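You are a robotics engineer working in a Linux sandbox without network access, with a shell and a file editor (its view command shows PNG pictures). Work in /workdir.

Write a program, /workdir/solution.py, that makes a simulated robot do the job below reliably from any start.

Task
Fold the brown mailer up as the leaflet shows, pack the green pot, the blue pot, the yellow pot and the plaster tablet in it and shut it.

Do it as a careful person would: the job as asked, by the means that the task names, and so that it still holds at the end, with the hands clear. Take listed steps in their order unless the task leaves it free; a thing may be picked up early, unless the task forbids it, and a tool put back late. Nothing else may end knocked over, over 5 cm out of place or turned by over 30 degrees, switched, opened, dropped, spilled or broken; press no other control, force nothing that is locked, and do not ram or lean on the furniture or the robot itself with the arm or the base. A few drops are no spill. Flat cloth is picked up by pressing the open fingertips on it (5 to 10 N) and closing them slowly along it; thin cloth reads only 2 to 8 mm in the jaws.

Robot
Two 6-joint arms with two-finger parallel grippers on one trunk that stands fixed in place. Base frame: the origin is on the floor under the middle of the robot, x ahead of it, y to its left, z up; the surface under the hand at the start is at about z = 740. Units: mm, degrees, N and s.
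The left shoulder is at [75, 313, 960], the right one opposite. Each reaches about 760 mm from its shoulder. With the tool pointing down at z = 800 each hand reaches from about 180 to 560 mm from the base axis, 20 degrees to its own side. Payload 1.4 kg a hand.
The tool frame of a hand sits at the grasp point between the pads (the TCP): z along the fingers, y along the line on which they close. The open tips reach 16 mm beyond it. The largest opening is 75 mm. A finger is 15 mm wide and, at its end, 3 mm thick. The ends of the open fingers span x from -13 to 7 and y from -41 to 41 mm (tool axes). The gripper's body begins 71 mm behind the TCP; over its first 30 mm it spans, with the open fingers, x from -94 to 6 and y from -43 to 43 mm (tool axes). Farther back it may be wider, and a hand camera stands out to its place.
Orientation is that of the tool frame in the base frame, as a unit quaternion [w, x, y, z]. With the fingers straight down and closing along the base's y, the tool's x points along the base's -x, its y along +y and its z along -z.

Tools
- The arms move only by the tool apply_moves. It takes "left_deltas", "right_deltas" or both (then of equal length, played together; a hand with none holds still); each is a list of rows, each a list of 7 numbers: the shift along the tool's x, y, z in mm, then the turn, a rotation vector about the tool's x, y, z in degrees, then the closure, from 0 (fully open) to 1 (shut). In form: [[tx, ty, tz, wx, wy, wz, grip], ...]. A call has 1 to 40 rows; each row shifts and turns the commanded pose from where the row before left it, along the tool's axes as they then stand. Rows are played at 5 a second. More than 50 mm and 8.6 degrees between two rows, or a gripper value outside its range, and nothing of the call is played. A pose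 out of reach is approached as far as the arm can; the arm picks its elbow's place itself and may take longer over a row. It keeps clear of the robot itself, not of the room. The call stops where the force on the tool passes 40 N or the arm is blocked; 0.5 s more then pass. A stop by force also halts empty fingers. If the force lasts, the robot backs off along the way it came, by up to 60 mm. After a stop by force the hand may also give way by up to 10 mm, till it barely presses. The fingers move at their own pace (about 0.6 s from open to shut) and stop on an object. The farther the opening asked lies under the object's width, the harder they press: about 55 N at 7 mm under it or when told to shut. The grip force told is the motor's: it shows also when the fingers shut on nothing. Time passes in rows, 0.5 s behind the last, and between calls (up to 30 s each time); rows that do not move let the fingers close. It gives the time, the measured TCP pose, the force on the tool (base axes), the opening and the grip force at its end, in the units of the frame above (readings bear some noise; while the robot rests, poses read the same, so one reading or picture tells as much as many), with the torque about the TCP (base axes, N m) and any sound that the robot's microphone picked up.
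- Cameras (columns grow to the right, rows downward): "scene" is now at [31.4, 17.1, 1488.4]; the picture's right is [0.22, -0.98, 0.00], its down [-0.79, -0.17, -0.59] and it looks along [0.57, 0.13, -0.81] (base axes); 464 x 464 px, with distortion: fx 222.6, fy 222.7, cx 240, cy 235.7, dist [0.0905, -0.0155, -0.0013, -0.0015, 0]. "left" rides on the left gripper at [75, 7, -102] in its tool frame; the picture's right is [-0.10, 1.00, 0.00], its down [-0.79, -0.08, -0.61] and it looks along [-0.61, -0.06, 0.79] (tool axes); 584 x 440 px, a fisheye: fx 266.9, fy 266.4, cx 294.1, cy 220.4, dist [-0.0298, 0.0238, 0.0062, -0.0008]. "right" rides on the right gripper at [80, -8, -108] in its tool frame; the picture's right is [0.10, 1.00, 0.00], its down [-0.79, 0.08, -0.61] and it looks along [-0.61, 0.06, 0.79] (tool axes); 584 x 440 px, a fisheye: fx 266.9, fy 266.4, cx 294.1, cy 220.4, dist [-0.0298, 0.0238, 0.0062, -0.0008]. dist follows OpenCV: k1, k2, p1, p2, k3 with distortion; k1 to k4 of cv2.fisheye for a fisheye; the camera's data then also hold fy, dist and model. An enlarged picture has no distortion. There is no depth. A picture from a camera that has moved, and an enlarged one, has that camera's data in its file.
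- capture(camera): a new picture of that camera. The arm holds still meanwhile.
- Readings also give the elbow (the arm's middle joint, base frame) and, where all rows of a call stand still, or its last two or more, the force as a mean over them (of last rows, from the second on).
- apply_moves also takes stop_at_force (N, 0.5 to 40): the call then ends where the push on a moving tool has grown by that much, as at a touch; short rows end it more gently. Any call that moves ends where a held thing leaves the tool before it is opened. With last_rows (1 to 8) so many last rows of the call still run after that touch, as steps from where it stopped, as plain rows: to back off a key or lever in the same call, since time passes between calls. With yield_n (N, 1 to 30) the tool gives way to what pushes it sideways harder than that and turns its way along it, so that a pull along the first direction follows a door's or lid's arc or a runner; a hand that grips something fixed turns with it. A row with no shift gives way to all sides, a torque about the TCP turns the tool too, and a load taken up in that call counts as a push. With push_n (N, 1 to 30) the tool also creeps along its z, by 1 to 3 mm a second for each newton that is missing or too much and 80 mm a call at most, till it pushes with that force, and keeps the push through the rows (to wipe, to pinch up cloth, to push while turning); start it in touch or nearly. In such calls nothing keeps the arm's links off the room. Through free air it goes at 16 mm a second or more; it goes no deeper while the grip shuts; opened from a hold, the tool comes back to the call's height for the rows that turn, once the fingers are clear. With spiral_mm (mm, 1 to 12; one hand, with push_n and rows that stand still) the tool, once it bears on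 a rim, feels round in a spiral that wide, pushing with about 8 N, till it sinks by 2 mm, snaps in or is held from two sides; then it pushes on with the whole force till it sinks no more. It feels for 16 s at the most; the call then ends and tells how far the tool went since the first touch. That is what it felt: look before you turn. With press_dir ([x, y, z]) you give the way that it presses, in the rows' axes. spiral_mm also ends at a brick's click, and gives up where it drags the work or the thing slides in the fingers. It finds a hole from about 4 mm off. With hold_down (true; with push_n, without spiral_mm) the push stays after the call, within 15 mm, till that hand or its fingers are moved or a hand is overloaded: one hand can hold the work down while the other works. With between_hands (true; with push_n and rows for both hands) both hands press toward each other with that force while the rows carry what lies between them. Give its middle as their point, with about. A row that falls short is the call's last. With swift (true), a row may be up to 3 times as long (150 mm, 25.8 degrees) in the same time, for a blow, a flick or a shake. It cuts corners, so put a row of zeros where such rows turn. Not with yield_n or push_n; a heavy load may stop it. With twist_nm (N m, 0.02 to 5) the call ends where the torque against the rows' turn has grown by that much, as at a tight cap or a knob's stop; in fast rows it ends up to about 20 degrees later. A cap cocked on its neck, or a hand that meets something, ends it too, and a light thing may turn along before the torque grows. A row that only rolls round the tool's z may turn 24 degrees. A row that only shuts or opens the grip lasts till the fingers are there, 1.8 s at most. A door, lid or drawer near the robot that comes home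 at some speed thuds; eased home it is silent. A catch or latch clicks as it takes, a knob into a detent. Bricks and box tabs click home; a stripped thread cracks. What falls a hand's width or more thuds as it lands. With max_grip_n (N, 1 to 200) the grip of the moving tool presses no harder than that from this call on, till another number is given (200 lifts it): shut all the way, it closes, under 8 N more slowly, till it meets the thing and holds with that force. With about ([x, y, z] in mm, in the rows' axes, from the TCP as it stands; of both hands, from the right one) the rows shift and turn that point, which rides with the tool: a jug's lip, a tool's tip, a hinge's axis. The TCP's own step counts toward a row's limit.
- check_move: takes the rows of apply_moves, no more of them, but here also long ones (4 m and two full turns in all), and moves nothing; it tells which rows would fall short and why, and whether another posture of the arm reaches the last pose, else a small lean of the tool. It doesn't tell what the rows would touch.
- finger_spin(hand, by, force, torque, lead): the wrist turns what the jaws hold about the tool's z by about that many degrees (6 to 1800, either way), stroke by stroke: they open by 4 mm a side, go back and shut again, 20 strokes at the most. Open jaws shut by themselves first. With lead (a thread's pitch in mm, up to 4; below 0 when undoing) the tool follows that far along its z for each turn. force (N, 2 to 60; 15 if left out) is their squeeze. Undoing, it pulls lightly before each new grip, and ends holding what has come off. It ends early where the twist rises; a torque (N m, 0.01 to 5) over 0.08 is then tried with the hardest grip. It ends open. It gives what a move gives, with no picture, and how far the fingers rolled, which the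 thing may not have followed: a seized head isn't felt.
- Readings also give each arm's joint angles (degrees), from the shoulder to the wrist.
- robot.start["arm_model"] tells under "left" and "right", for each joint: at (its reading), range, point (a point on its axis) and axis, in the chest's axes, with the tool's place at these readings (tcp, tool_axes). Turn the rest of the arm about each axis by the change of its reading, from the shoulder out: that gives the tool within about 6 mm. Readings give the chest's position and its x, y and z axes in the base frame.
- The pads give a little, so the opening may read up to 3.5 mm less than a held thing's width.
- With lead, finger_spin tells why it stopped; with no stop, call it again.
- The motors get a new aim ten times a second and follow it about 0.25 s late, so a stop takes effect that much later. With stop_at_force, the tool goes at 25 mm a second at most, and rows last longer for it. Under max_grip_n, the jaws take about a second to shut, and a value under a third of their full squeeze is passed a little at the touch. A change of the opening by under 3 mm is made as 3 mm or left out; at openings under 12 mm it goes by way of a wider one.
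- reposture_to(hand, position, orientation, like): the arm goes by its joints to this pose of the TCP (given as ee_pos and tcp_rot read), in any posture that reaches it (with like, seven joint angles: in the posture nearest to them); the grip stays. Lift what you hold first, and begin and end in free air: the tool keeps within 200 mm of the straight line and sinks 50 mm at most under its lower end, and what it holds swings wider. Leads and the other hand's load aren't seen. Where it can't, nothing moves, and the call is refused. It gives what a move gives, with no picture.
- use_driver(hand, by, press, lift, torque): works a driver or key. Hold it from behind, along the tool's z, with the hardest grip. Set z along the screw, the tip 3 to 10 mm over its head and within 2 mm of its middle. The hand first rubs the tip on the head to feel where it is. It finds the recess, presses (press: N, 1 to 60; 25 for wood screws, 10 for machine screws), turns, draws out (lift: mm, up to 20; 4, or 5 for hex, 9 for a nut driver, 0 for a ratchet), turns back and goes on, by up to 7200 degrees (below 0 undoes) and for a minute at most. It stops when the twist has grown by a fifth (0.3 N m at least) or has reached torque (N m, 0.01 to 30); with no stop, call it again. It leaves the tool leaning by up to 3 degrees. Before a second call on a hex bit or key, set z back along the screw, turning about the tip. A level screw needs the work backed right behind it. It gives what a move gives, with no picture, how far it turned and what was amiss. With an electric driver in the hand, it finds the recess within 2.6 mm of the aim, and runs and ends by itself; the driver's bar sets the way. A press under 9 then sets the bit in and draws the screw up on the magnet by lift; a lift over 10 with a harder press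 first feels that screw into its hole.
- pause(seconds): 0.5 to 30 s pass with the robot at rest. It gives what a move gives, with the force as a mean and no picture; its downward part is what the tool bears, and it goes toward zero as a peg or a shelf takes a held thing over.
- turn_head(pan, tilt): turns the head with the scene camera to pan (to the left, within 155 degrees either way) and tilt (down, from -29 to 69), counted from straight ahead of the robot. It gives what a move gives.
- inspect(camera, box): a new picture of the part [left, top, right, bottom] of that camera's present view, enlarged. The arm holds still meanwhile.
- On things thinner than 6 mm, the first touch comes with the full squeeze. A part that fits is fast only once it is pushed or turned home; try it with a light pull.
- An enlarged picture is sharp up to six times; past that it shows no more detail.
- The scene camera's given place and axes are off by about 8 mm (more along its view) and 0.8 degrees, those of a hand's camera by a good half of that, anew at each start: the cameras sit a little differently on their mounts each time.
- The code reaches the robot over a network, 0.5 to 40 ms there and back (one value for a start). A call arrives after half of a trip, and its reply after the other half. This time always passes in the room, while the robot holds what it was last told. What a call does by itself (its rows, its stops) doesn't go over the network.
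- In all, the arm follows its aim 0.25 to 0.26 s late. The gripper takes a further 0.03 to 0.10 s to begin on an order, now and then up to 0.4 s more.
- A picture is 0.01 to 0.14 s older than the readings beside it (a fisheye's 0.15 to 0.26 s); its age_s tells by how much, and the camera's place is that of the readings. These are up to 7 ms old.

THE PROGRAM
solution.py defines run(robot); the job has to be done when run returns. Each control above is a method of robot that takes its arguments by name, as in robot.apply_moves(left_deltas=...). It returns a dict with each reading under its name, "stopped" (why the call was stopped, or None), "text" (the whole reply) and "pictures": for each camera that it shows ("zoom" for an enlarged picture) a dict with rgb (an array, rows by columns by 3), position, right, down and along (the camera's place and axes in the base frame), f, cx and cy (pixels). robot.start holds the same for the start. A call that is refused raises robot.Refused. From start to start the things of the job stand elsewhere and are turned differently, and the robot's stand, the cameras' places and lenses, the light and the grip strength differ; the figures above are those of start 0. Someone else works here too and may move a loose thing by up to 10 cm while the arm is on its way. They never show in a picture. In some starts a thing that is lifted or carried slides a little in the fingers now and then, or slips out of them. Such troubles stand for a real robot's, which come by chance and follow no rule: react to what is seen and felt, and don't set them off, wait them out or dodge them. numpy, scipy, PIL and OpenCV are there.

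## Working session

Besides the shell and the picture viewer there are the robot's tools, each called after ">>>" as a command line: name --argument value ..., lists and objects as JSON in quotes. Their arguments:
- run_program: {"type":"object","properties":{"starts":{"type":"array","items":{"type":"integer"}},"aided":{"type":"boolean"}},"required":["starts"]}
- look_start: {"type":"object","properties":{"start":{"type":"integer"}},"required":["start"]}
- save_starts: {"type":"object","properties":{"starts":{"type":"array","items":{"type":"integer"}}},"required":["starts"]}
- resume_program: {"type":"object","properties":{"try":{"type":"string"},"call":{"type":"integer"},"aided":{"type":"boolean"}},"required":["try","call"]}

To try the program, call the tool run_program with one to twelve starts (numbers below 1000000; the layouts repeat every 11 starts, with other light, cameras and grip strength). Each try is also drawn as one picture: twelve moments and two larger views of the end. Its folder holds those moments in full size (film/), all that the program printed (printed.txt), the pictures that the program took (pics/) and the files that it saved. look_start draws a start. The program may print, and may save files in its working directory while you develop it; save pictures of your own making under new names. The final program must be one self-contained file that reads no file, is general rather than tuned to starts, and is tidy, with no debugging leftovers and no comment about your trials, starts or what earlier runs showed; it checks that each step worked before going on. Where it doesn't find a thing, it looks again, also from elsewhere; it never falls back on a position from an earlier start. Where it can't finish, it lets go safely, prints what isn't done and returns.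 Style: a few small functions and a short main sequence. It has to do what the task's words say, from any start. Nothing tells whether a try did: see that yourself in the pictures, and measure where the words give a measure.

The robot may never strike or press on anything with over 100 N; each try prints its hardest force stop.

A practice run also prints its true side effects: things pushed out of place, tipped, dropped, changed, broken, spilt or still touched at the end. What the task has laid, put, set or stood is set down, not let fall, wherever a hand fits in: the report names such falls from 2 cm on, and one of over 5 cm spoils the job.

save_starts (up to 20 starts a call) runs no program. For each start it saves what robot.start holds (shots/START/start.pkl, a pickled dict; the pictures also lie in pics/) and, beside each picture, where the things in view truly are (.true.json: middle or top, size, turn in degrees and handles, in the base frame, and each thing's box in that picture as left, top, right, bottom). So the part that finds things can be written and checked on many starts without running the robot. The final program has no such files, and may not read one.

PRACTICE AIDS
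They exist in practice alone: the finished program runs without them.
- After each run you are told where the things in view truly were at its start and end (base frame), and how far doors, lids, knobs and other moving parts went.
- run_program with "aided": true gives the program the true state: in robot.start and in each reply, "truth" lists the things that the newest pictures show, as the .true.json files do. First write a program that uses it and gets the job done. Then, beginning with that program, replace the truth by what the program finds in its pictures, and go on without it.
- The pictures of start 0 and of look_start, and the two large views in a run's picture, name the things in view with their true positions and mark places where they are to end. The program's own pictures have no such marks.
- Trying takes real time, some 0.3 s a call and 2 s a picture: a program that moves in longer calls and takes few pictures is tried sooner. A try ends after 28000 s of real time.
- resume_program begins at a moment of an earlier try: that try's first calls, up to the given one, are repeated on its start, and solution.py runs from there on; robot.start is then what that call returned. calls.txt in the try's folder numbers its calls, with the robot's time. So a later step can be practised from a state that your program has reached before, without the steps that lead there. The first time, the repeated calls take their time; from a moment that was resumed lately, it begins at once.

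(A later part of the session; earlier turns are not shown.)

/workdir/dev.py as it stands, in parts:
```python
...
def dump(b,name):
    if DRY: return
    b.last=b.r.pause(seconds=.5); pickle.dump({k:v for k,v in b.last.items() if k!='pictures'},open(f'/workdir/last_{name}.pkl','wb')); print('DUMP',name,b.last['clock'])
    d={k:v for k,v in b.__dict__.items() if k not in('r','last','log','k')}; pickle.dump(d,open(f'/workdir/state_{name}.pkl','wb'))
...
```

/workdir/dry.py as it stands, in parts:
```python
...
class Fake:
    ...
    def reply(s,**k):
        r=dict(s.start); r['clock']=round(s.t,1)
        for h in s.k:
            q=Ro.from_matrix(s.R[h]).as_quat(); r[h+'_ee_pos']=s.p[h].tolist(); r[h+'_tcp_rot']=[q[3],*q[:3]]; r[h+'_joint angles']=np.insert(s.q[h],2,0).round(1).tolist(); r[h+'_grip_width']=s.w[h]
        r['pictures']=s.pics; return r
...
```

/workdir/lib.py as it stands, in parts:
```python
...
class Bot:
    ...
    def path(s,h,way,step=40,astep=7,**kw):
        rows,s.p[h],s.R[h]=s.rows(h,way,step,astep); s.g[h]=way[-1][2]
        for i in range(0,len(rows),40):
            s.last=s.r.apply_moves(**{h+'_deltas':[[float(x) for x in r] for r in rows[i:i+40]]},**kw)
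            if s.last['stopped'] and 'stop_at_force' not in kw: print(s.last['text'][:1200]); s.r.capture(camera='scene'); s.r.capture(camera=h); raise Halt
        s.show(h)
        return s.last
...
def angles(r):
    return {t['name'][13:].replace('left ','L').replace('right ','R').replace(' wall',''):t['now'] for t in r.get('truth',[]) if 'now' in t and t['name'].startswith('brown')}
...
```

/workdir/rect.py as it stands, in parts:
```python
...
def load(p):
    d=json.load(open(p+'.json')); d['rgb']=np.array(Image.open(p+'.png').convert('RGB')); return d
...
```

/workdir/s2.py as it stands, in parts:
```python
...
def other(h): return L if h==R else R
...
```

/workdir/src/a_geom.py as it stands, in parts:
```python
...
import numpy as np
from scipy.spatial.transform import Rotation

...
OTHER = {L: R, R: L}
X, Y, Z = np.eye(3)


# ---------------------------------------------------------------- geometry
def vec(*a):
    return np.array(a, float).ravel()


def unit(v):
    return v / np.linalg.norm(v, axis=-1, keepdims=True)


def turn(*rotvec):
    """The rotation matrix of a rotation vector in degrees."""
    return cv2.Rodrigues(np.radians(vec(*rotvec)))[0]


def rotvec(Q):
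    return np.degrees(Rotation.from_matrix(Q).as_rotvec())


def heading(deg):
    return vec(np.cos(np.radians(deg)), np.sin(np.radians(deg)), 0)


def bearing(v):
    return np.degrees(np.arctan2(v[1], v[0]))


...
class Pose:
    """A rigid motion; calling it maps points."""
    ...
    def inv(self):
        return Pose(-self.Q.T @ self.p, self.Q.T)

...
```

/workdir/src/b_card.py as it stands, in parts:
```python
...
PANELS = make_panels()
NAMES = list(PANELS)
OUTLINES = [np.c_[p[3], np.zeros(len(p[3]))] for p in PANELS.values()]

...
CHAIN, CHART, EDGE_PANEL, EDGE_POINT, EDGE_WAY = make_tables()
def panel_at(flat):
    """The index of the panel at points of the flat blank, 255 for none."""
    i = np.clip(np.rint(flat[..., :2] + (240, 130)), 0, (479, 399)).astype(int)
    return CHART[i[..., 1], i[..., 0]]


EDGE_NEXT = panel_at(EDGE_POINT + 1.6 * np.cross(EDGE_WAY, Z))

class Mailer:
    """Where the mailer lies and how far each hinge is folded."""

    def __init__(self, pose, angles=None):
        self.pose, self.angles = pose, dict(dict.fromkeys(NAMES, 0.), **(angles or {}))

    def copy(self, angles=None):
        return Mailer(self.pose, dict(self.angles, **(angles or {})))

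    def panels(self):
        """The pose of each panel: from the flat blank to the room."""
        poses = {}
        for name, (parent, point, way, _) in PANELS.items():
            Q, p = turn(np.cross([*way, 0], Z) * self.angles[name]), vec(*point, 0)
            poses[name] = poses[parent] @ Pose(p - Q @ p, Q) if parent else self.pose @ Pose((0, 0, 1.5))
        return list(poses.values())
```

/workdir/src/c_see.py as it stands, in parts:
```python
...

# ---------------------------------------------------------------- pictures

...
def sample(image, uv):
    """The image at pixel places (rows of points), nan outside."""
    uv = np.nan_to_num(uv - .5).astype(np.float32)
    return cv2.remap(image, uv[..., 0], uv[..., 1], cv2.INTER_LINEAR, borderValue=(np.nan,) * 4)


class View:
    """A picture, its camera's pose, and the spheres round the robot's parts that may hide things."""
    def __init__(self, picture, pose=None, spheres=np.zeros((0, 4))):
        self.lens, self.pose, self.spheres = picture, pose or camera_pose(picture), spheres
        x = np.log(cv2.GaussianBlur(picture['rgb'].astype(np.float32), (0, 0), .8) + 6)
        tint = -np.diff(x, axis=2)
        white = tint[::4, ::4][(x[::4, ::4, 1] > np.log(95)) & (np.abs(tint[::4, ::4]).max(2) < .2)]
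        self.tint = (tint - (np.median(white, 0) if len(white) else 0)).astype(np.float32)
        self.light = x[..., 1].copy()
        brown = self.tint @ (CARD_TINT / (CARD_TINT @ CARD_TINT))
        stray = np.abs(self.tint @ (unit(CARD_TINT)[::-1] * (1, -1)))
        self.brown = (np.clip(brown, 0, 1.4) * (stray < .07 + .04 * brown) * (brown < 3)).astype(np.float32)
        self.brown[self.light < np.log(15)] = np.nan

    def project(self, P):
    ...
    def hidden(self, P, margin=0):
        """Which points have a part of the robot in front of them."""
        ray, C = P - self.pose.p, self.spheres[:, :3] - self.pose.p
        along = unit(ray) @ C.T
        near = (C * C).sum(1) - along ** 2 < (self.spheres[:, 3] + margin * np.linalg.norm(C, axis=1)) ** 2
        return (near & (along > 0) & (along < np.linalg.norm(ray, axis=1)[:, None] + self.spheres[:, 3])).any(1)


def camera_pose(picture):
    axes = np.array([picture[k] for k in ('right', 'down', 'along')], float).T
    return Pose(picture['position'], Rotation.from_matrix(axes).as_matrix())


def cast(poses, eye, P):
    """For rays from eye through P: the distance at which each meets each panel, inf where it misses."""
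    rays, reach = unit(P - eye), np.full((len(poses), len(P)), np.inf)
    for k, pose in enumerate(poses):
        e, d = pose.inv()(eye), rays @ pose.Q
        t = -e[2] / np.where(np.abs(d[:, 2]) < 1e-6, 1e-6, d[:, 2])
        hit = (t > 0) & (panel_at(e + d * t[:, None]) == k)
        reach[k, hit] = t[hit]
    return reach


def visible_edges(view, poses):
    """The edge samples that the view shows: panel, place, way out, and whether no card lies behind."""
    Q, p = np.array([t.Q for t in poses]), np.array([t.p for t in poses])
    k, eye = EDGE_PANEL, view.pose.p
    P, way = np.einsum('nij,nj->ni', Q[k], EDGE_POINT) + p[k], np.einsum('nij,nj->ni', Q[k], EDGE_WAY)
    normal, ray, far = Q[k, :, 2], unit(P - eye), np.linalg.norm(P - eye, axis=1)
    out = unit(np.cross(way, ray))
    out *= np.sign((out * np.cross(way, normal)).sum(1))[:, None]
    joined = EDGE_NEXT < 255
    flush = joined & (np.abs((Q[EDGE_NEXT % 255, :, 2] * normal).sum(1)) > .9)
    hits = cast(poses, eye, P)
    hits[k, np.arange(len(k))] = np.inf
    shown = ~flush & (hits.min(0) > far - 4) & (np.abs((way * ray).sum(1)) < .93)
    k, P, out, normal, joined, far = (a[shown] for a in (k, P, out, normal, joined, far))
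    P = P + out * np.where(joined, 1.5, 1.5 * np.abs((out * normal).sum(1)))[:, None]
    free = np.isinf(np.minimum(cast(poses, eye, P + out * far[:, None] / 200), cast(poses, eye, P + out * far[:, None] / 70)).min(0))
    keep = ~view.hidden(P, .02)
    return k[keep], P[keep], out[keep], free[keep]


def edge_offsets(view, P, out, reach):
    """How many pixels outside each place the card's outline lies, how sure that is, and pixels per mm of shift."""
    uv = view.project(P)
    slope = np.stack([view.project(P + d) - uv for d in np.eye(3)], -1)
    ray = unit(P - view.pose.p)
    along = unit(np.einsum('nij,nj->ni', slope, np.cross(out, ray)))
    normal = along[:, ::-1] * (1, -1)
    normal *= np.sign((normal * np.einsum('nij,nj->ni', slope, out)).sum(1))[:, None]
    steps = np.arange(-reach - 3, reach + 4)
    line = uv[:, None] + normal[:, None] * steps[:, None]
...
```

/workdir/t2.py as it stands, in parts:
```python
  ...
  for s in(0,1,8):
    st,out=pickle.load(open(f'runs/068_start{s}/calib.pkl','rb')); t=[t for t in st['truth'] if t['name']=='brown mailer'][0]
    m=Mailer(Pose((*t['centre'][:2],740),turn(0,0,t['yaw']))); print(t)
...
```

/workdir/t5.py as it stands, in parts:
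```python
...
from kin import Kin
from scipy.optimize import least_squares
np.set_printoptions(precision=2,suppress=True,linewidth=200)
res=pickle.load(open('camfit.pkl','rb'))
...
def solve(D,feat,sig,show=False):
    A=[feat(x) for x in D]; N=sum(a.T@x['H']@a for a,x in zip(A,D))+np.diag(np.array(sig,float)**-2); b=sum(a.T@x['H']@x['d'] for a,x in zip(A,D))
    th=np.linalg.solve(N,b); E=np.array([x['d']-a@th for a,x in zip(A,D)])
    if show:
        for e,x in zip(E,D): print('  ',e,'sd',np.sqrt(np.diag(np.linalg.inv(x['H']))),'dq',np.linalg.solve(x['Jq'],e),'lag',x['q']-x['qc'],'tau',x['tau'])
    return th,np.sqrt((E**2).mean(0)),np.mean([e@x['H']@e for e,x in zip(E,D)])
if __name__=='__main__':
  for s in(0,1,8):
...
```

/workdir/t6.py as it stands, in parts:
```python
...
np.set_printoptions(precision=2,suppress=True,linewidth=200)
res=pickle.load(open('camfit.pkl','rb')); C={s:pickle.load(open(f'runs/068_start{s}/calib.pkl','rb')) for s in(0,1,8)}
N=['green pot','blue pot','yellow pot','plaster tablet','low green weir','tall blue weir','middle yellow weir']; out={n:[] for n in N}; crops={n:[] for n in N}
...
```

View /workdir/m.png

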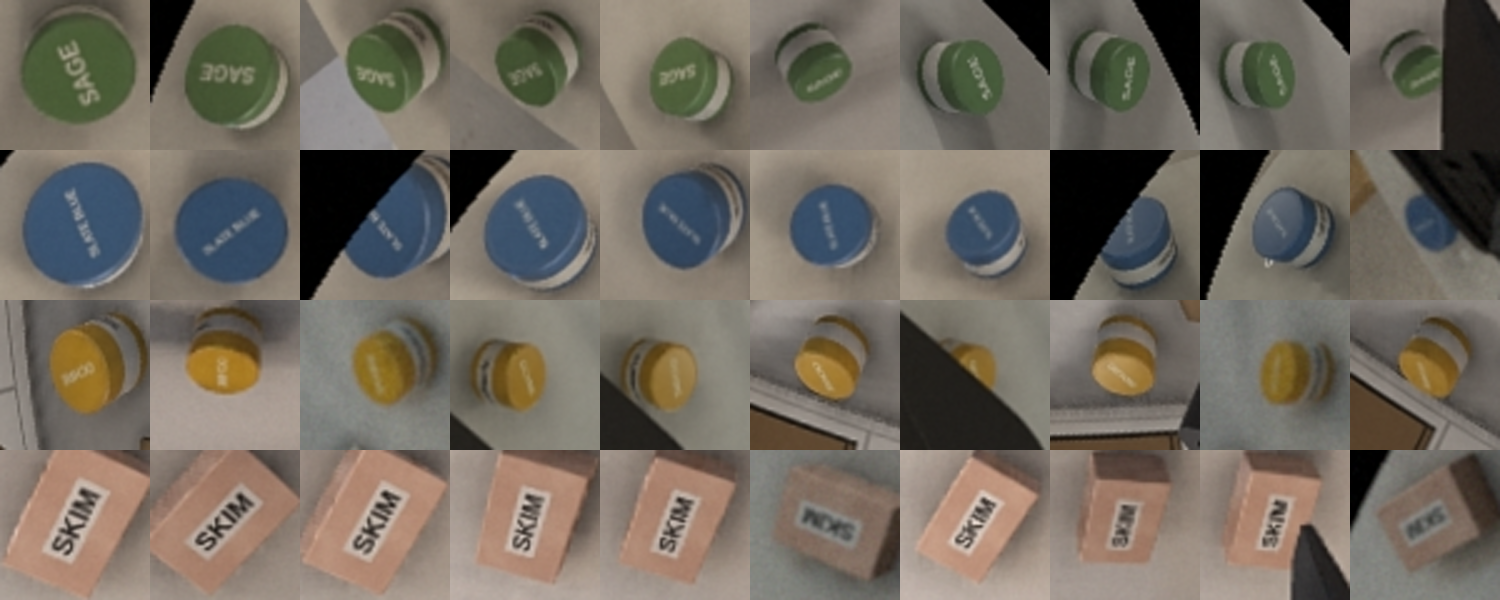

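```bash
cd /workdir; python3 - <<'E'
s=open('src/b_card.py').read()
s=s[:s.index('class Mailer:')]+'''def cast(poses, eye, P):
    """For rays from eye through P: the distance at which each meets each panel, inf where it misses."""
    rays, reach = unit(P - eye), np.full((len(poses), len(P)), np.inf)
    for k, pose in enumerate(poses):
        e, d = pose.inv()(eye), rays @ pose.Q
        t = -e[2] / np.where(np.abs(d[:, 2]) < 1e-6, 1e-6, d[:, 2])
        hit = (t > 0) & (panel_at(e + d * t[:, None]) == k)
        reach[k, hit] = t[hit]
    return reach


def rigid_motion(P, about):
    """How points move per mm of shift and per degree of turn about a point."""
    arms = np.radians(np.cross(np.eye(3), (P - about)[:, None]))
    return np.concatenate([np.broadcast_to(np.eye(3), arms.shape), arms], 1)


class Mailer:
    """Where the mailer lies and how far each hinge is folded."""

    def __init__(self, pose, angles=None):
        self.pose, self.angles = pose, {**dict.fromkeys(HINGES, 0.), **(angles or {})}

    def folded(self, angles):
        return Mailer(self.pose, {**self.angles, **angles})

    def moved(self, d):
        return Mailer(self.pose.moved(d[:6], self.pose.p), {n: self.angles[n] + a for n, a in zip(HINGES, d[6:])})

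    def panels(self):
        """The pose of each panel: from the flat blank to the room."""
        poses = {'base': self.pose @ Pose((0, 0, 1.5))}
        for name, p, axis in zip(HINGES, HINGE_POINT, HINGE_AXIS):
            Q = turn(axis * self.angles[name])
            poses[name] = poses[PANELS[name][0]] @ Pose(p - Q @ p, Q)
        return list(poses.values())

    def solids(self):
        return [self.pose.inv()(pose(P)) for pose, P in zip(self.panels(), OUTLINES)]

    def edges(self, eye):
        """The edges seen from eye: their places, ways out, kinds, and how they move with pose and hinges."""
        poses, k = self.panels(), EDGE_PANEL
        Q, p = np.array([t.Q for t in poses]), np.array([t.p for t in poses])
        P, way = np.einsum('nij,nj->ni', Q[k], EDGE_POINT) + p[k], np.einsum('nij,nj->ni', Q[k], EDGE_WAY)
        normal, ray, far = Q[k, :, 2], unit(P - eye), np.linalg.norm(P - eye, axis=1)
        out = unit(np.cross(way, ray))
        out *= np.sign((out * np.cross(way, normal)).sum(1))[:, None]
        joined = EDGE_NEXT < 255
        flush = joined & (np.abs((Q[EDGE_NEXT % 255, :, 2] * normal).sum(1)) > .85)
        hits = cast(poses, eye, P)
        hits[k, np.arange(len(k))] = np.inf
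        shown = ~flush & (hits.min(0) > far - 4) & (np.abs((way * ray).sum(1)) < .93)
        k, P, out, normal, joined, far = (a[shown] for a in (k, P, out, normal, joined, far))
        P = P + out * np.where(joined, 1.5, 1.5 * np.abs((out * normal).sum(1)))[:, None]
        behind = np.minimum(cast(poses, eye, P + out * 1.5), cast(poses, eye, P + out * 4.5))
        beside = np.abs(normal @ Q[:, :, 2].T).T > .97
        plain = (beside & (np.abs(behind - far) < 9)).any(0)
        axes, points = np.einsum('nij,nj->ni', Q[1:], HINGE_AXIS), np.einsum('nij,nj->ni', Q[1:], HINGE_POINT) + p[1:]
        swing = np.radians(np.cross(axes, P[:, None] - points)) * CHAIN[k, 1:, None]
        motion = np.concatenate([rigid_motion(P, self.pose.p), swing], 1)
        return tuple(a[~plain] for a in (P, out, np.where(np.isinf(behind.min(0)), RIM, FOLD), motion))


class Fingers:
    """The outline of a hand's fingers as its own camera sees it."""

    def __init__(self, pose, width):
        self.pose, self.width = pose, width

    def moved(self, d):
        return Fingers(self.pose.moved(d, self.pose.p), self.width)

    def edges(self, eye):
        P, out = [], []
        for s in (-1, 1):
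            line = self.pose((FINGER_OUTLINE + (0, self.width / 2, 0)) * (1, s, 1))
            for a, b in zip(line, line[1:]):
                for t in (.17, .5, .83):
                    P.append(a + (b - a) * t)
                    out.append(s * unit(np.cross(b - a, P[-1] - eye)))
        return np.array(P), np.array(out), np.full(len(P), DARK), rigid_motion(np.array(P), self.pose.p)


FINGER_OUTLINE = np.array([(6, 17, -30), (6, 12, -20), (6, 7.5, -10), (6, 5, 0), (6, 3.5, 8), (6, 2.5, 16), (6, 0, 16),
                           (-4, 0, 16), (-9, 0, 8), (-15, 0, 0), (-24, 0, -10), (-36, 0, -20)])
'''
s=s.replace("OUTLINES = [","HINGES = NAMES[1:]\nHINGE_POINT = np.array([(*PANELS[n][1], 0) for n in HINGES])\nHINGE_AXIS = np.cross([(*PANELS[n][2], 0) for n in HINGES], Z)\nRIM, FOLD, DARK = range(3)        # kinds of edge: card against the room, card against card, a finger's\nOUTLINES = [")
open('src/b_card.py','w').write(s)
s=open('src/c_see.py').read()
s=s[:s.index('def cast(')].replace("""        white = tint[::4, ::4][(x[::4, ::4, 1] > np.log(95)) & (np.abs(tint[::4, ::4]).max(2) < .2)]
        self.tint = (tint - (np.median(white, 0) if len(white) else 0)).astype(np.float32)
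        self.light = x[..., 1].copy()
""","""        white = (x[..., 1] > np.log(95)) & (np.abs(tint).max(2) < .2)
        self.tint = tint - (np.median(tint[white][::7], 0) if white.any() else 0)
        self.light = x[..., 1] - (np.median(x[..., 1][white][::7]) if white.any() else 5)
""").replace("self.brown[self.light < np.log(15)] = np.nan","self.brown[x[..., 1] < np.log(15)] = np.nan")
s+='''def edge_offsets(view, P, out, kind, reach):
    """How many mm outside each place the picture has its edge, how sure that is, and the way in which it is measured."""
    uv = view.project(P)
    slope = np.stack([view.project(P + d) - uv for d in np.eye(3)], -1)
    along = unit(np.einsum('nij,nj->ni', slope, np.cross(out, P - view.pose.p)))
    normal = along[:, ::-1] * (1, -1)
    way = np.einsum('ni,nij->nj', normal, slope)
    scale = np.linalg.norm(way, axis=1) * np.sign((way * out).sum(1))
    pixel = np.maximum(1 / np.abs(scale), reach / 14)
    n = int(np.clip(reach / np.median(pixel), 2, 14))
    steps = np.arange(-n - 3, n + 4)
    line = uv[:, None] + (normal * (scale * pixel)[:, None])[:, None] * steps[:, None]
    brown, light = (sum(sample(m, line + along[:, None] * d) for d in (-1.2, 1.2)) / 2 for m in (view.brown, view.light))
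    kind = kind[:, None]
    value = np.where(kind == RIM, brown, np.where(kind == FOLD, light * 4, -2 * np.exp(light)))

    def sides(b):
        return (b[:, :-6] + b[:, 1:-5] + b[:, 2:-4]) / 3, (b[:, 4:-2] + b[:, 5:-1] + b[:, 6:]) / 3

    fall, (inside, outside) = np.subtract(*sides(value)), sides(brown)
    fall = np.where(kind == FOLD, np.minimum(np.abs(fall), 1 + np.abs(fall) / 10) * (inside > .6) * (outside > .6), fall)
    fall = np.nan_to_num(fall * np.where(kind == RIM, outside < .6, (kind == FOLD) | (sides(light)[0] < -.7)))
    best, rows = np.argmax(fall - .3 * np.abs(steps[3:-3]) / n, 1), np.arange(len(P))
    window = value[rows[:, None], best[:, None] + np.arange(7)]
    high, low = window[:, :2].mean(1)[:, None], window[:, 5:].mean(1)[:, None]
    part = np.clip((window[:, 1:6] - low) / np.where(high == low, 1, high - low), 0, 1).sum(1)
    sure = np.clip(fall[rows, best] / .3 - 1, 0, 1) * np.where(kind[:, 0] == FOLD, .5, 1)
    seen = np.isfinite(brown[:, n + 3]) | (kind[:, 0] == DARK)
    return np.nan_to_num(best - n + part - 2.5) * pixel, sure, way / scale[:, None], seen


def measure(view, model, reach, shift=0):
    """The model's edges in a view: their offsets, weights, kinds, and their rates with the model's values and a shift."""
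    P, out, kind, motion = model.edges(view.pose.p - shift)
    keep = ~view.hidden(P + shift, .02) | (kind == DARK)
    if keep.sum() < 3:
        return np.zeros(0), np.zeros(0), np.zeros(0), np.zeros((0, motion.shape[1])), np.zeros((0, 3))
    offset, sure, way, seen = edge_offsets(view, P[keep] + shift, out[keep], kind[keep], reach)
    return tuple(a[seen] for a in (offset, sure, kind[keep], np.einsum('ni,nji->nj', way, motion[keep]), way))


def fit(views, model, slack, reaches=(20, 14, 9, 6, 4, 3)):
    """Moves the model, within about its slack, till its edges lie on those of the views; the first view sets the place.

    Gives the model and the information matrix of its values."""
    n = len(slack)
    stiff = vec(*slack, *[2.5] * (3 * len(views) - 3)) ** -2
    d = np.zeros(len(stiff))
    for reach in reaches:
        now, shifts, parts = model.moved(d[:n]), np.r_[0, 0, 0, d[n:]].reshape(-1, 3), []
        for i, view in enumerate(views):
            offset, sure, _, rate, way = measure(view, now, reach, shifts[i])
            parts.append((offset, sure, np.c_[rate, np.kron(np.eye(len(views))[i, 1:], way)]))
        offset, sure, J = map(np.concatenate, zip(*parts))
        step = 0 * d
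        for i in range(1, 5):
            w = sure / (1 + ((offset - J @ step) / max(1.5, reach / 2 / i)) ** 2) ** 2 / 3
            info = J.T @ (J * w[:, None]) + np.diag(stiff)
            step = np.linalg.solve(info, J.T @ (w * offset) - stiff * d)
        d += step
    return model.moved(d[:n]), np.linalg.inv(np.linalg.inv(info)[:n, :n])


def support(views, model, within=2.5):
    """How many of the model's edge samples the views bear out, and how many they should."""
    found = due = 0
    for view in views:
        offset, sure, kind, _, _ = measure(view, model, within * 1.5)
        found += (sure * np.exp(-(offset / within) ** 2)).sum()
        due += np.where(kind == FOLD, .35, 1).sum()
    return found, due
'''
open('src/c_see.py','w').write(s)
E
cat > src/d_arm.py <<'E'
from c_see import *

# ---------------------------------------------------------------- the arms

JOINTS = [0, 1, 3, 4, 5, 6]
SPRING = vec(80, 80, 80, 10, 10, 10)          # N m / rad
FRICTION = vec(.2, .7, .55, .48, .42, .3)     # degrees of lag


def reading_pose(reply, h):
    w, x, y, z = reply[h + '_tcp_rot']
    return Pose(reply[h + '_ee_pos'], Rotation.from_quat([x, y, z, w]).as_matrix())


class Arm:
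    """An arm's kinematics, and what the pictures tell of the errors of its joints and of its camera's mount."""

    def __init__(self, start, h):
        model, chest = start['arm_model'][h], vec(start['chest position'])
        self.zero, self.limits, self.points, self.axes = (np.array(model[k], float)[JOINTS] for k in ('at', 'range', 'point', 'axis'))
        self.points, self.axes = self.points + chest, unit(self.axes)
        self.tool = Pose(model['tcp'] + chest, Rotation.from_matrix(np.transpose(model['tool_axes'])).as_matrix())
        self.told_mount = self.mount = reading_pose(start, h).inv() @ camera_pose(start['pictures'][h])
        self.error = np.zeros(6)

    def forward(self, q):
        """The tool's pose, and a point and the axis of each joint."""
        pose, points, axes = Pose(), [], []
        for p, axis, angle in zip(self.points, self.axes, q - self.zero):
            points.append(pose(p))
            axes.append(pose.Q @ axis)
            Q = turn(axis * angle)
            pose = pose @ Pose(p - Q @ p, Q)
        return pose @ self.tool, np.array(points), np.array(axes)

    def inverse(self, goal, q):
        """The joint angles near q that come closest to a pose, and by how many mm they miss it."""
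        for _ in range(60):
            pose, points, axes = self.forward(q)
            miss = np.r_[goal.p - pose.p, 200 * cv2.Rodrigues(goal.Q @ pose.Q.T)[0].ravel()]
            if np.linalg.norm(miss) < .05:
                break
            J = np.c_[np.cross(axes, pose.p - points), 200 * axes].T
            step = np.degrees(np.linalg.solve(J.T @ J + 25 * np.eye(6), J.T @ miss))
            q = np.clip(q + step * min(1, 20 / np.abs(step).max()), *(self.limits + (1, -1)).T)
        return q, np.linalg.norm(miss)

    def spheres(self, q, width):
        """Spheres that cover the hand and the links."""
        pose, points, _ = self.forward(q)
        hand = [(x, s * (width + t) / 2, z, t / 2 + 4) for s in (-1, 1)
                for z, back, t in ((13, -4, 3), (5, -11, 5), (-4, -18, 7), (-14, -28, 11), (-26, -45, 17), (-42, -80, 26), (-60, -94, 26))
                for x in np.arange(6 - t / 2, back, -max(t, 6))]
        hand += [(x, y, -80, 26) for x in (-12, -45, -78) for y in (-38, 0, 38)] + [(-44, 0, -120, 44), (25, 0, -130, 18), (80, 0, -115, 32)]
        hand = np.array(hand)
        links = [np.c_[np.linspace(points[i], points[i + 1], n), np.full(n, r)] for i, n, r in ((1, 7, 58), (2, 8, 52), (3, 3, 48), (4, 2, 44))]
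        return np.vstack([np.c_[pose(hand[:, :3]), hand[:, 3]], *links])
E
cat > t7.py <<'E'
import sys; sys.path.insert(0,'src')
from d_arm import *
import pickle,b_card
np.set_printoptions(precision=2,suppress=True,linewidth=200)
C={s:pickle.load(open(f'runs/068_start{s}/calib.pkl','rb')) for s in(0,1,8)}
def draw(v,m,im=None):
    im=v.lens['rgb'].copy() if im is None else im
    P,out,kind,_=m.edges(v.pose.p); k=~v.hidden(P,.02)|(kind==DARK); P,out,kind=P[k],out[k],kind[k]
    if len(P)<3: return im
    r,w,_,seen=edge_offsets(v,P,out,kind,4)
    for u,e,ww,kk,se in zip(v.project(P),r,w,kind,seen):
        if se: cv2.circle(im,tuple(np.int32((u-.5)*16)),14,((0,255,0),(0,255,255),(0,255,0))[kk] if ww>.2 and abs(e)<2 else ((255,0,0),(255,0,255),(255,0,0))[kk],-1,cv2.LINE_AA,4)
    return im
def own(a,q,w):
    S=a.spheres(q,w); c=(a.forward(q)[0]@a.mount).p; return S[np.linalg.norm(S[:,:3]-c,axis=1)>S[:,3]+8]
if __name__=='__main__':
  ims=[]; data={}
  for s in C:
    st,out=C[s]; t=[t for t in st['truth'] if t['name']=='brown mailer'][0]; m=Mailer(Pose((*t['centre'][:2],740),turn(0,0,t['yaw']))); A={h:Arm(st,h) for h in(L,R)}
    for i,(h,r,q) in enumerate(out[:32]):
        a=A[h]; pic=r['pictures'][h]; T=camera_pose(pic)@a.mount.inv(); q=a.inverse(T,q)[0]; w=75 if i%4 else 30; v=View(pic,spheres=own(a,q,w)); t0=time.time()
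        m1,H=fit([v],m,[20]*3+[4]*3+[.01]*16,(35,28,20,14,9,6,4,3,3)); t1=time.time()
        f,Hf=fit([v],Fingers(T,w),[8]*3+[1]*3,(8,6,4,3,2,1.5,1.5)); D=T.inv()@f.pose
        data[s,h,i]=(v,q,T,w,m1,H,f,Hf,m)
        if i%16<3: print(s,h,i,m1.pose.p-m.pose.p,np.round(support([v],m1)),round(t1-t0,2),'fingers',D.p,rotvec(D.Q),np.round(support([v],f,1)),np.sqrt(np.diag(np.linalg.inv(Hf))))
        if i%16==4: ims.append(draw(v,f,draw(v,m1))[60:400,100:500])
  pickle.dump(data,open('camfit2.pkl','wb'))
  cv2.imwrite('m.png',cv2.resize(np.vstack([np.hstack(ims[:3]),np.hstack(ims[3:])])[...,::-1],None,fx=1.3,fy=1.3))
E
python3 t7.py
```

```text
0 left 0 [ -7.16 -12.99 -16.  ] [242. 252.] 0.05 fingers [-2.7   5.34 -1.68] [ 0.02  0.01 -0.02] [ 7. 66.] [1.52 2.64 4.93 1.   1.   1.  ]
0 left 1 [ -4.38  -9.87 -17.58] [229. 238.] 0.05 fingers [ 0.77  3.47 -0.48] [-0.02  0.   -0.01] [ 0. 66.] [3.06 7.96 7.87 1.   1.   1.  ]
0 left 2 [ -2.9  -16.66 -15.54] [231. 238.] 0.05 fingers [ 1.04 -2.57 -0.42] [ 0.01 -0.    0.01] [ 1. 66.] [2.58 4.91 6.41 1.   0.99 1.  ]
0 right 16 [4.22 3.84 7.18] [199. 205.] 0.05 fingers [ 1.22  2.34 -0.28] [-0.    0.01 -0.02] [ 3. 66.] [3.38 3.15 7.28 1.   1.   1.  ]
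0 right 17 [4.54 2.07 4.35] [235. 239.] 0.05 fingers [ 1.18  4.9  -1.11] [-0.02  0.   -0.03] [ 2. 66.] [2.74 3.37 7.37 1.   1.   1.  ]
0 right 18 [ 5.2  -2.35  3.09] [238. 247.] 0.05 fingers [ 1.87  4.36 -0.89] [-0.02  0.   -0.02] [ 2. 66.] [3.53 3.97 6.73 1.   1.   1.  ]
1 left 0 [ 0.09 -3.28 -5.56] [190. 194.] 0.05 fingers [-0.62 -1.01 -0.37] [-0.  0.  0.] [ 2. 66.] [4.02 5.45 6.87 1.   1.   1.  ]
1 left 1 [-0.99 -2.14 -9.31] [224. 234.] 0.05 fingers [ 0.01 -1.06 -0.68] [-0.01  0.01  0.  ] [ 3. 66.] [4.2  4.85 6.55 1.   1.   1.  ]
1 left 2 [ -5.79  -0.58 -13.87] [238. 244.] 0.04 fingers [-2.24 -3.21 -1.32] [-0.01  0.01  0.02] [ 2. 66.] [3.64 6.36 5.36 1.   1.   0.99]
1 right 16 [3.67 2.17 4.89] [217. 228.] 0.04 fingers [-3.05 -5.63 -1.04] [ 0.   -0.    0.01] [ 1. 66.] [6.77 5.53 7.23 1.   1.   1.  ]
1 right 17 [-6.97 -4.3  -0.19] [211. 223.] 0.05 fingers [-0.9   1.5  -0.19] [-0.   -0.   -0.01] [ 1. 66.] [7.76 3.57 7.62 1.   1.   1.  ]
1 right 18 [-3.67 -4.16  0.39] [152. 161.] 0.05 fingers [-1.85  5.3  -1.57] [-0.01  0.   -0.01] [ 1. 66.] [3.15 4.48 7.38 1.   1.   1.  ]
8 left 0 [  1.37 -20.23  -6.24] [172. 175.] 0.05 fingers [-1.24 -2.04 -0.49] [-0.01  0.    0.  ] [ 4. 66.] [4.01 5.96 6.32 1.   1.   1.  ]
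8 left 1 [  4.31 -18.14  -2.2 ] [191. 200.] 0.05 fingers [-3.52 -4.52 -0.74] [-0.01 -0.    0.03] [ 2. 66.] [2.82 5.59 6.75 1.   1.   1.  ]
8 left 2 [  6.61 -20.14  -0.32] [197. 202.] 0.04 fingers [-4.49 -4.57 -1.14] [-0.04  0.    0.04] [ 2. 66.] [3.18 5.39 6.46 1.   1.   1.  ]
8 right 16 [ -3.17  -9.68 -20.21] [216. 229.] 0.04 fingers [-1.51  1.1  -0.5 ] [ 0.04  0.01 -0.01] [ 3. 66.] [3.4  1.7  7.72 1.   1.   1.  ]
8 right 17 [  0.38 -13.85 -23.4 ] [206. 230.] 0.04 fingers [1.37 0.74 0.01] [-0.   -0.01 -0.01] [ 2. 66.] [3.75 1.89 7.25 1.   1.   1.  ]
8 right 18 [ -2.36 -11.37 -18.13] [191. 203.] 0.05 fingers [-0.96  3.89 -0.73] [ 0.    0.   -0.03] [ 3. 66.] [2.5  1.78 7.86 1.   1.   1.  ]
```

```bash
cd /workdir; sed -i 's/out.append(s \* unit(np.cross(b - a, P\[-1\] - eye)))/out.append(s * unit(np.cross(P[-1] - eye, b - a)))/' src/b_card.py
python3 - <<'E'
s=open('src/a_geom.py').read()
s=s.replace("from scipy.spatial.transform","from scipy.optimize import least_squares\nfrom scipy.spatial.transform")
s+='''
    def minus(self, other):
        return np.r_[self.p - other.p, rotvec(self.Q @ other.Q.T)]


def nudge(d):
    return Pose(d[:3], turn(d[3:]))


def on_table(x, y, yaw):
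    return Pose((x, y, TABLE), turn(0, 0, yaw))
'''
s=s.replace("X, Y, Z = np.eye(3)\n","X, Y, Z = np.eye(3)\nTABLE = 740\n")
open('src/a_geom.py','w').write(s)
E
cat >> src/d_arm.py <<'E'


def calibrate(arms, blank, sightings):
    """The errors of joints and camera mounts that best explain where the cameras saw the flat blank and the fingers.

    A sighting is (camera, joint angles, pose of the blank or fingers in that camera's frame, its covariance there, is it the fingers)."""
    camera_slack = vec(4, 4, 10, .6, .6, .6)
    slack = np.r_[30, 30, 5, 2 * camera_slack, np.tile(np.r_[1, 1, 1, 2, 2, 3, camera_slack], 2)]
    weights = [np.linalg.cholesky(np.linalg.inv(s[3] + np.diag(vec(1, 1, 1, .2, .2, .2) ** 2))).T for s in sightings]

    def unpack(x):
        x = x * slack
        own = {h: (d[:6], arms[h].told_mount @ nudge(d[6:])) for h, d in zip((L, R), x[9:].reshape(2, 12))}
        return blank.moved(vec(x[0], x[1], 0, 0, 0, x[2]), blank.p), nudge(x[3:9]), own

    def misfit(x):
        place, head, own = unpack(x)
        parts = [x]
        for (camera, at, seen, _, fingers), weight in zip(sightings, weights):
            if camera == 'scene':
                due = (at @ head).inv() @ place
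            else:
                error, mount = own[camera]
                due = mount.inv() if fingers else (arms[camera].forward(at + error)[0] @ mount).inv() @ place
            parts.append(weight @ due.minus(seen))
        return np.concatenate(parts)

    result = least_squares(misfit, np.zeros(len(slack)), loss='soft_l1', f_scale=3, max_nfev=12, diff_step=1e-4)
    place, head, own = unpack(result.x)
    for h, arm in arms.items():
        arm.error, arm.mount = own[h]
    return place, head, result


def sighting(camera, at, view, model, info):
    back = np.kron(np.eye(2), view.pose.Q.T)
    return camera, at, view.pose.inv() @ model.pose, back @ np.linalg.inv(info)[:6, :6] @ back.T, isinstance(model, Fingers)
E
sed -i 's/, diff_step=1e-4//' src/d_arm.py
python3 t7.py >/dev/null; cat > t8.py <<'E'
from t7 import *
data=pickle.load(open('camfit2.pkl','rb')); F=b_card.FINGER_OUTLINE
for it in range(7):
    res=[]; ims=[]
    for s in C:
        st=C[s][0]; A={h:Arm(st,h) for h in(L,R)}; S=[]; fs=[]
        for (s_,h,i),(v,q,T,w,m1,H,f,Hf,m) in data.items():
            if s_!=s: continue
            S.append(sighting(h,q,v,m1,H))
            if i%16<6:
                f,Hf=fit([v],Fingers(T,w),[15]*3+[1.5]*3,(10,8,6,4,3,2,1.5,1.5)); S.append(sighting(h,q,v,f,Hf*(.02 if it<3 else 1))); fs.append((h,v,w,f,i))
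        t0=time.time(); place,head,r=calibrate(A,m.pose,S)
        if it in(0,6):
          print(s,place.minus(m.pose),round(r.cost),round(time.time()-t0,1))
          for h in A: D=A[h].told_mount.inv()@A[h].mount; print('  ',h,A[h].error,D.p,rotvec(D.Q),[np.round((A[h].mount@v.pose.inv()@f.pose).p,1) for h_,v,w,f,i in fs if h_==h][:5])
        for h,v,w,f,i in fs:
            g=Fingers(v.pose@A[h].mount.inv(),w); P,out,kind,_=g.edges(v.pose.p); off,sure,way,_=edge_offsets(v,P,out,kind,6 if it<2 else 2); n=len(F)-1
            for j in range(len(P)):
                if sure[j]>.5:
                    sg=-1 if j<3*n else 1; k=j%(3*n)//3; t=(.17,.5,.83)[j%3]; row=np.zeros((len(F),3)); wl=(g.pose.Q.T@way[j])*(1,sg,1); row[k]=wl*(1-t); row[k+1]=wl*t; res.append((row.ravel(),off[j]))
            if i%16==4: ims.append(draw(v,g)[150:330,170:420])
    J=np.array([r[0] for r in res]); e=np.array([r[1] for r in res]); sig=np.full(F.shape,1e-3); sig[:6,1]=3; sig[7:,0]=5; sig[5:8,2]=.3; sig[6,1]=.3; w=1/(1+e**2)
    d=np.linalg.solve(J.T@(J*w[:,None])+np.diag(sig.ravel()**-2),J.T@(w*e)); F+=d.reshape(-1,3); print(len(e),np.median(abs(e)),np.median(abs(e-J@d)))
print(F.round(1).tolist())
cv2.imwrite('m.png',cv2.resize(np.vstack([np.hstack(ims[:3]),np.hstack(ims[3:])])[...,::-1],None,fx=2,fy=2))
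E
python3 t8.py
```

```text
0 [ 52.21 -37.41   0.     0.     0.    32.82] 79 2.3
   left [ 0.44  0.25  0.14 -0.03  0.46 -0.38] [  0.74   1.55 -19.32] [-0.03  0.5   0.23] [array([ 1.7,  0.8, -5.5]), array([-3.1,  1.2,  2.8]), array([-0.5,  0.5, -1.3]), array([-0.4,  0.4, -1.3]), array([ 2.1,  0.8, -6. ])]
   right [-1.03 -0.05  0.36  1.32 -1.02 -3.63] [ 3.05 -5.46  0.58] [-0.21  0.01 -0.07] [array([ 2.4, -1.1, -3.4]), array([ 0.3, -1. ,  0.4]), array([ 0.4, -1. ,  0.2]), array([ 0. , -1.1,  0.8]), array([ 2. , -1.1, -2.7])]
1 [76.05 21.02  0.    0.    0.   45.73] 107 2.5
   left [ 1.89 -0.21 -0.03 -1.25  3.07 -2.08] [-1.16  2.18 -1.19] [ 0.39 -0.5  -0.24] [array([ 0.1,  0.7, -4.1]), array([-0.3,  0.7, -2.6]), array([-0.2,  0.7, -2.9]), array([-0.3,  0.7, -2.2]), array([ 2.1,  0.9, -7.1])]
   right [-0.1   0.2  -0.33  0.53  1.63 -2.81] [-1.14 -0.13  3.46] [-0.54  0.48  0.33] [array([ 0.1, -1.6, -3.2]), array([-1.5, -1.3, -0.2]), array([-1.1, -1.2,  0.3]), array([-1.9, -1.1,  0.2]), array([ 0.1, -1.5, -3.7])]
8 [-5.63 12.65  0.    0.    0.    2.14] 68 2.5
   left [-2.07 -0.96  1.69  1.16  0.46 -1.99] [-2.6   2.84 -7.13] [ 0.1  -0.17  0.32] [array([ 0.2, -0.7, -3.4]), array([-0.5, -0.8, -1.6]), array([-0.4, -0.8, -1.6]), array([-0.4, -0.7, -1.9]), array([ 0.9, -0.7, -4.7])]
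   right [ 1.68  0.12  0.38 -2.36 -0.56  1.96] [  3.95  -0.05 -16.43] [-0.28  0.81  0.49] [array([ 1.7, -0.4, -7.8]), array([ 0.3, -0.4, -4.8]), array([ 0.3, -0.4, -4.7]), array([ 0.3, -0.4, -4.7]), array([ 2.8, -0.7, -9.1])]
1919 0.745608575866089 0.6832580110694216
1917 0.6550654490772267 0.6701052407003578
1825 0.6291085903781984 0.6266482175289184
1927 0.24479135675003633 0.24113372172867673
1958 0.23894608419219732 0.24093968072019
1969 0.23856052992857377 0.23702452378265523
0 [ 52.11 -37.12   0.     0.     0.    32.81] 93 2.4
   left [ 0.4   0.29  0.08  0.02  0.45 -0.48] [  0.2    1.33 -19.39] [-0.04  0.56  0.2 ] [array([ 2.3,  0.3, -4. ]), array([-5.9,  2.2,  9.8]), array([ 0.1,  0.1, -0.1]), array([ 0. ,  0.1, -0.1]), array([ 2. ,  0.4, -3.7])]
   right [-0.97  0.02  0.43  1.18 -0.99 -3.78] [ 3.82 -4.49  0.1 ] [-0.18 -0.12  0.13] [array([ 2. , -0.6, -2.2]), array([ 0.3, -0.5,  0.5]), array([ 0.4, -0.5,  0.4]), array([ 0.3, -0.5,  0.6]), array([ 1.5, -0.6, -1.5])]
1 [75.8  20.47  0.    0.    0.   45.64] 112 2.8
   left [ 2.04 -0.41  0.06 -1.21  3.11 -2.1 ] [-1.37  1.61 -0.15] [ 0.38 -0.54 -0.31] [array([-0. ,  0.4, -0.8]), array([-0.1,  0.3, -0.3]), array([-0.1,  0.4, -0.5]), array([-0.1,  0.4, -0.5]), array([ 1.9,  0.5, -3.8])]
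   right [-0.13  0.28 -0.45  0.62  1.62 -2.86] [-0.11 -0.41  3.09] [-0.58  0.36  0.4 ] [array([-0.1, -0.5, -0.2]), array([-0.7, -0.5,  0.4]), array([-0.5, -0.6,  0.8]), array([-0.7, -0.5,  0.8]), array([ 1.3, -0.6, -2.7])]
8 [-4.99 13.43  0.    0.    0.    2.28] 74 2.6
   left [-2.2  -1.01  1.75  1.15  0.45 -1.98] [-2.14  2.63 -7.  ] [ 0.1  -0.19  0.32] [array([ 0. , -0.3, -0.7]), array([-0.1, -0.3, -0.2]), array([-0.1, -0.3, -0.2]), array([-0.2, -0.3, -0.2]), array([ 0.6, -0.3, -1.7])]
   right [ 1.66 -0.04 -0.15 -1.68 -0.61  2.02] [  3.91  -1.48 -13.35] [-0.27  0.93  0.32] [array([ 0.8,  0. , -2.2]), array([-0.1,  0. , -0.5]), array([-0. ,  0. , -0.5]), array([-0. , -0. , -0.6]), array([ 1.7, -0.2, -3.4])]
1973 0.23614759139559455 0.23526522339099365
[[6.0, 14.9, -30.0], [6.0, 10.5, -20.0], [6.0, 6.9, -10.0], [6.0, 5.3, -0.0], [6.0, 3.8, 8.0], [6.0, 2.6, 13.8], [6.0, 0.4, 14.8], [-4.2, 0.0, 15.5], [-11.2, 0.0, 8.0], [-18.2, 0.0, 0.0], [-24.4, 0.0, -10.0], [-30.4, 0.0, -20.0]]
```

```bash
cd /workdir; sed -i 's/            if s_!=s: continue/            if s_!=s: continue\n            m0=m/; s/calibrate(A,m.pose,S)/calibrate(A,m0.pose,S); cal[s]={h:(A[h].error,A[h].mount) for h in A}/; s/place.minus(m.pose)/place.minus(m0.pose)/; s/if i%16<6:/if i%16 in(2,3,5,6,7):/; s/if i%16==4/if i%16==5/; s/^for it in range(7):/cal={}\nfor it in range(9):/; s/if it in(0,6)/if it==8/; s/if it<3 else 1/if it<6 else 1/' t8.py; echo "pickle.dump(cal,open('cal3.pkl','wb'))" >> t8.py; python3 t8.py
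```

```text
1617 0.7643962990256548 0.6765568654873152
1602 0.6690632724387029 0.6661291032513408
1532 0.6610807467219886 0.6477846690587208
1534 0.6459498751448718 0.6361377707467403
1531 0.6380050546128201 0.6366884414972862
1533 0.6354476266817805 0.6304919536227647
1645 0.2727581395406721 0.2804615213532652
1660 0.27652984054850427 0.2753669041510382
0 [-1.83 -4.34  0.    0.    0.   -0.16] 68 1.9
   left [ 0.43  0.25  0.1   0.01  0.46 -0.49] [  0.28   1.55 -19.13] [-0.02  0.58  0.14] [array([0. , 0.2, 0. ]), array([-0. ,  0.2,  0. ]), array([ 0.2,  0.2, -0.4]), array([ 0.3,  0.3, -0.6]), array([ 0.3,  0.3, -0.7])]
   right [-0.98  0.02  0.46  1.15 -0.99 -3.8 ] [ 3.72 -4.4  -0.1 ] [-0.17 -0.11  0.11] [array([ 0.7, -0.6,  0.3]), array([ 0.6, -0.6,  0.5]), array([ 0.6, -0.6,  0.4]), array([ 0.7, -0.6,  0.4]), array([ 0.6, -0.5,  0.5])]
1 [ 0.78 -4.27  0.    0.    0.   -0.33] 86 1.7
   left [ 1.99 -0.43  0.1  -1.24  3.09 -2.11] [-1.32  1.78 -0.22] [ 0.38 -0.53 -0.31] [array([ 0.1,  0.4, -0.7]), array([ 0.1,  0.4, -0.6]), array([-0.1,  0.4, -0.5]), array([-0.1,  0.4, -0.5]), array([-0. ,  0.4, -0.5])]
   right [-0.12  0.28 -0.41  0.56  1.61 -2.82] [-0.28 -0.14  3.07] [-0.55  0.39  0.36] [array([-0.4, -0.7,  0.7]), array([-0.6, -0.6,  0.6]), array([-0.3, -0.7,  0.2]), array([-0.4, -0.6,  0.3]), array([-0.3, -0.6,  0.1])]
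8 [-5.01 13.5   0.    0.    0.    2.33] 73 2.3
   left [-2.23 -0.99  1.76  1.13  0.44 -1.97] [-2.21  2.87 -7.18] [ 0.12 -0.17  0.32] [array([ 0.1, -0.3, -0.4]), array([ 0.1, -0.3, -0.5]), array([-0.4, -0.4,  0.3]), array([-0.4, -0.4,  0.3]), array([-0.4, -0.4,  0.2])]
   right [ 1.67 -0.05 -0.12 -1.7  -0.62  2.  ] [  3.88  -1.2  -13.16] [-0.26  0.95  0.29] [array([-0.1,  0. , -0.4]), array([-0.1,  0. , -0.5]), array([ 0.4,  0. , -1.2]), array([ 0.4,  0. , -1.2]), array([ 0.3, -0. , -1.1])]
1666 0.27368056430456994 0.2703898333831736
[[6.0, 14.7, -30.0], [6.0, 10.2, -20.0], [6.0, 6.7, -10.0], [6.0, 5.1, 0.0], [6.0, 3.6, 8.0], [6.0, 2.4, 13.5], [6.0, 0.2, 14.3], [-4.6, 0.0, 15.5], [-11.5, 0.0, 8.0], [-18.4, 0.0, 0.0], [-24.8, 0.0, -10.0], [-31.0, 0.0, -20.0]]
```

```bash
cd /workdir; python3 - <<'E'
s=open('src/b_card.py').read()
s=s[:s.index('FINGER_OUTLINE = ')]
s=s.replace("class Fingers:","""FINGER_OUTLINE = np.array([(6, 14.7, -30), (6, 10.2, -20), (6, 6.7, -10), (6, 5.1, 0), (6, 3.6, 8), (6, 2.4, 13.5), (6, .2, 14.3),
                           (-4.6, 0, 15.5), (-11.5, 0, 8), (-18.4, 0, 0), (-24.8, 0, -10), (-31, 0, -20)])


class Fingers:""").rstrip()+'\n'
open('src/b_card.py','w').write(s)
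E
cat > t9.py <<'E'
from t7 import *
from dry import hand
st=C[0][0]; a=Arm(st,R); al=Arm(st,L); print(a.axes,al.axes,a.limits[0],al.limits[0]); rng=np.random.default_rng(0)
def sph(l,az): return heading(az)*np.sin(np.radians(l))-Z*np.cos(np.radians(l))
def tool(z,x): x=unit(x-z*(x@z)); return np.array([x,np.cross(z,x),z]).T
q0=vec(20,35,80,50,90,0); cands=[]; m=Mailer(on_table(410,0,-90)); P0=m.edges(vec(400,0,1200))[0][::4]
while len(cands)<400:
    P=vec(450,0,740)+np.r_[rng.normal(0,30,2),0]; az=bearing(P-(60,-300,0)); Q=tool(sph(rng.uniform(0,50),az+rng.uniform(-90,110)),heading(az+180))@turn(0,0,rng.uniform(-110,110)); ax=Q@a.mount.Q[:,2]
    if ax[2]>-.7: continue
    T=Pose(P-ax*rng.uniform(290,370)-Q@a.mount.p,Q); H=hand(T.p,T.Q,75)
    if H[:,2].min()<865 or H[:,0].max()>530 or H[:,0].min()<190 or H[:,1].max()>170: continue
    q,e=a.inverse(T,q0)
    if e>1 or np.minimum(q-a.limits[:,0],a.limits[:,1]-q).min()<8: continue
    v=View.__new__(View); v.lens=st['pictures'][R]; v.pose=T@a.mount; v.spheres=own(a,q,75); uv=v.project(P0); vis=(~v.hidden(P0,.02))&(abs(uv-(292,220))<(270,210)).all(1)
    if vis.mean()<.65: continue
    cands.append(q)
def Jac(q,cam):
    T,pts,axs=a.forward(q); Jq=np.vstack([np.radians(np.cross(axs,T.p-pts)).T,axs.T]); Jm=np.zeros((6,6))
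    if cam: c=T@a.mount; Jm[:3,:3]=c.Q; Jm[3:,3:]=c.Q; Jm[:3,3:]=np.radians(np.cross(c.Q.T,T.p-c.p)).T
    Jb=np.zeros((6,3)); Jb[0,0]=Jb[1,1]=-1; Jb[:3,2]=-np.radians(np.cross(Z,T.p-(410,0,740))); Jb[5,2]=-1
    return np.c_[Jq,Jm,Jb]
work=[a.inverse(Pose(p,Q),q0)[0] for p,Q in[((400,-100,780),tool(sph(33,90),heading(90))),((380,-200,770),tool(sph(45,90),heading(180))),((350,-50,780),tool(sph(15,90),heading(-90))),((450,-40,900),tool(sph(30,90),heading(-90))),((330,-330,750),tool(sph(0,90),heading(180)))]]
print(np.array(work)); W=np.vstack([Jac(q,0)*vec(1,1,1,1.5,1.5,1.5)[:,None] for q in work])
N0=np.diag(vec(1,1,1,2,2,3,1,1,1.5,.5,.5,.5,10,10,1)**-2); Ns=[(lambda J:J.T@np.diag(vec(1.5,1.5,1.5,.35,.35,.25)**-2)@J)(Jac(q,1)) for q in cands]
cost=lambda S:np.sqrt(np.trace(W@np.linalg.solve(N0+sum(Ns[i] for i in S),W.T))/len(work))
for n in(3,4,5,6):
    S=list(range(n))
    for rep in range(3):
        for k in range(n): S[k]=min(range(400),key=lambda i:cost(S[:k]+[i]+S[k+1:]) if i not in S[:k]+S[k+1:] else 99)
    print(n,cost(S))
    if n==5:
      for i in sorted(S,key=lambda i:cands[i][5]): T=a.forward(cands[i])[0]; print('   ',cands[i].round(),T.p,T.Q[:,2])
E
python3 t9.py
```

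```text
[[ 0.    0.    1.  ]
 [ 0.46  0.89  0.  ]
 [ 0.46  0.89  0.  ]
 [ 0.46  0.89  0.  ]
 [-0.89  0.46  0.  ]
 [-0.01 -0.01 -1.  ]] [[ 0.    0.   -1.  ]
 [-0.67  0.74  0.  ]
 [-0.67  0.74  0.  ]
 [-0.67  0.74  0.  ]
 [ 0.74  0.67  0.01]
 [-0.   -0.02  1.  ]] [-148.  173.] [-148.  173.]
[[ 12.02  38.06 117.72  16.51  57.81 104.25]
 [ -2.77  43.54 108.96  30.25  45.07  -3.9 ]
 [ 40.68  34.4  106.6   29.08  78.68 -48.33]
 [ 28.85  36.19  75.66  52.57  64.03 -57.53]
 [ -5.46  31.09 123.49  25.41  90.    -5.45]]
3 2.2385936101506676
4 2.0120818015092885
5 1.840580460762976
    [  19.   11.  113.   31.   83. -107.] [ 464.81 -185.3   912.25] [ 0.35  0.24 -0.9 ]
    [ 62.  32.  97.  37. 130. -74.] [380.98   3.72 903.37] [ 0.65 -0.14 -0.75]
    [12. 40. 83. 66. 47. 12.] [ 383.64 -104.66  903.29] [-0.25  0.65 -0.72]
    [  6.  24. 107.  36.  43.  76.] [ 420.03 -112.38  929.99] [ 0.08  0.75 -0.66]
    [ 39.  54.  48.  78.  88. 105.] [416.88  48.77 882.55] [-0.03  0.03 -1.  ]
6 1.7194362021762326
```

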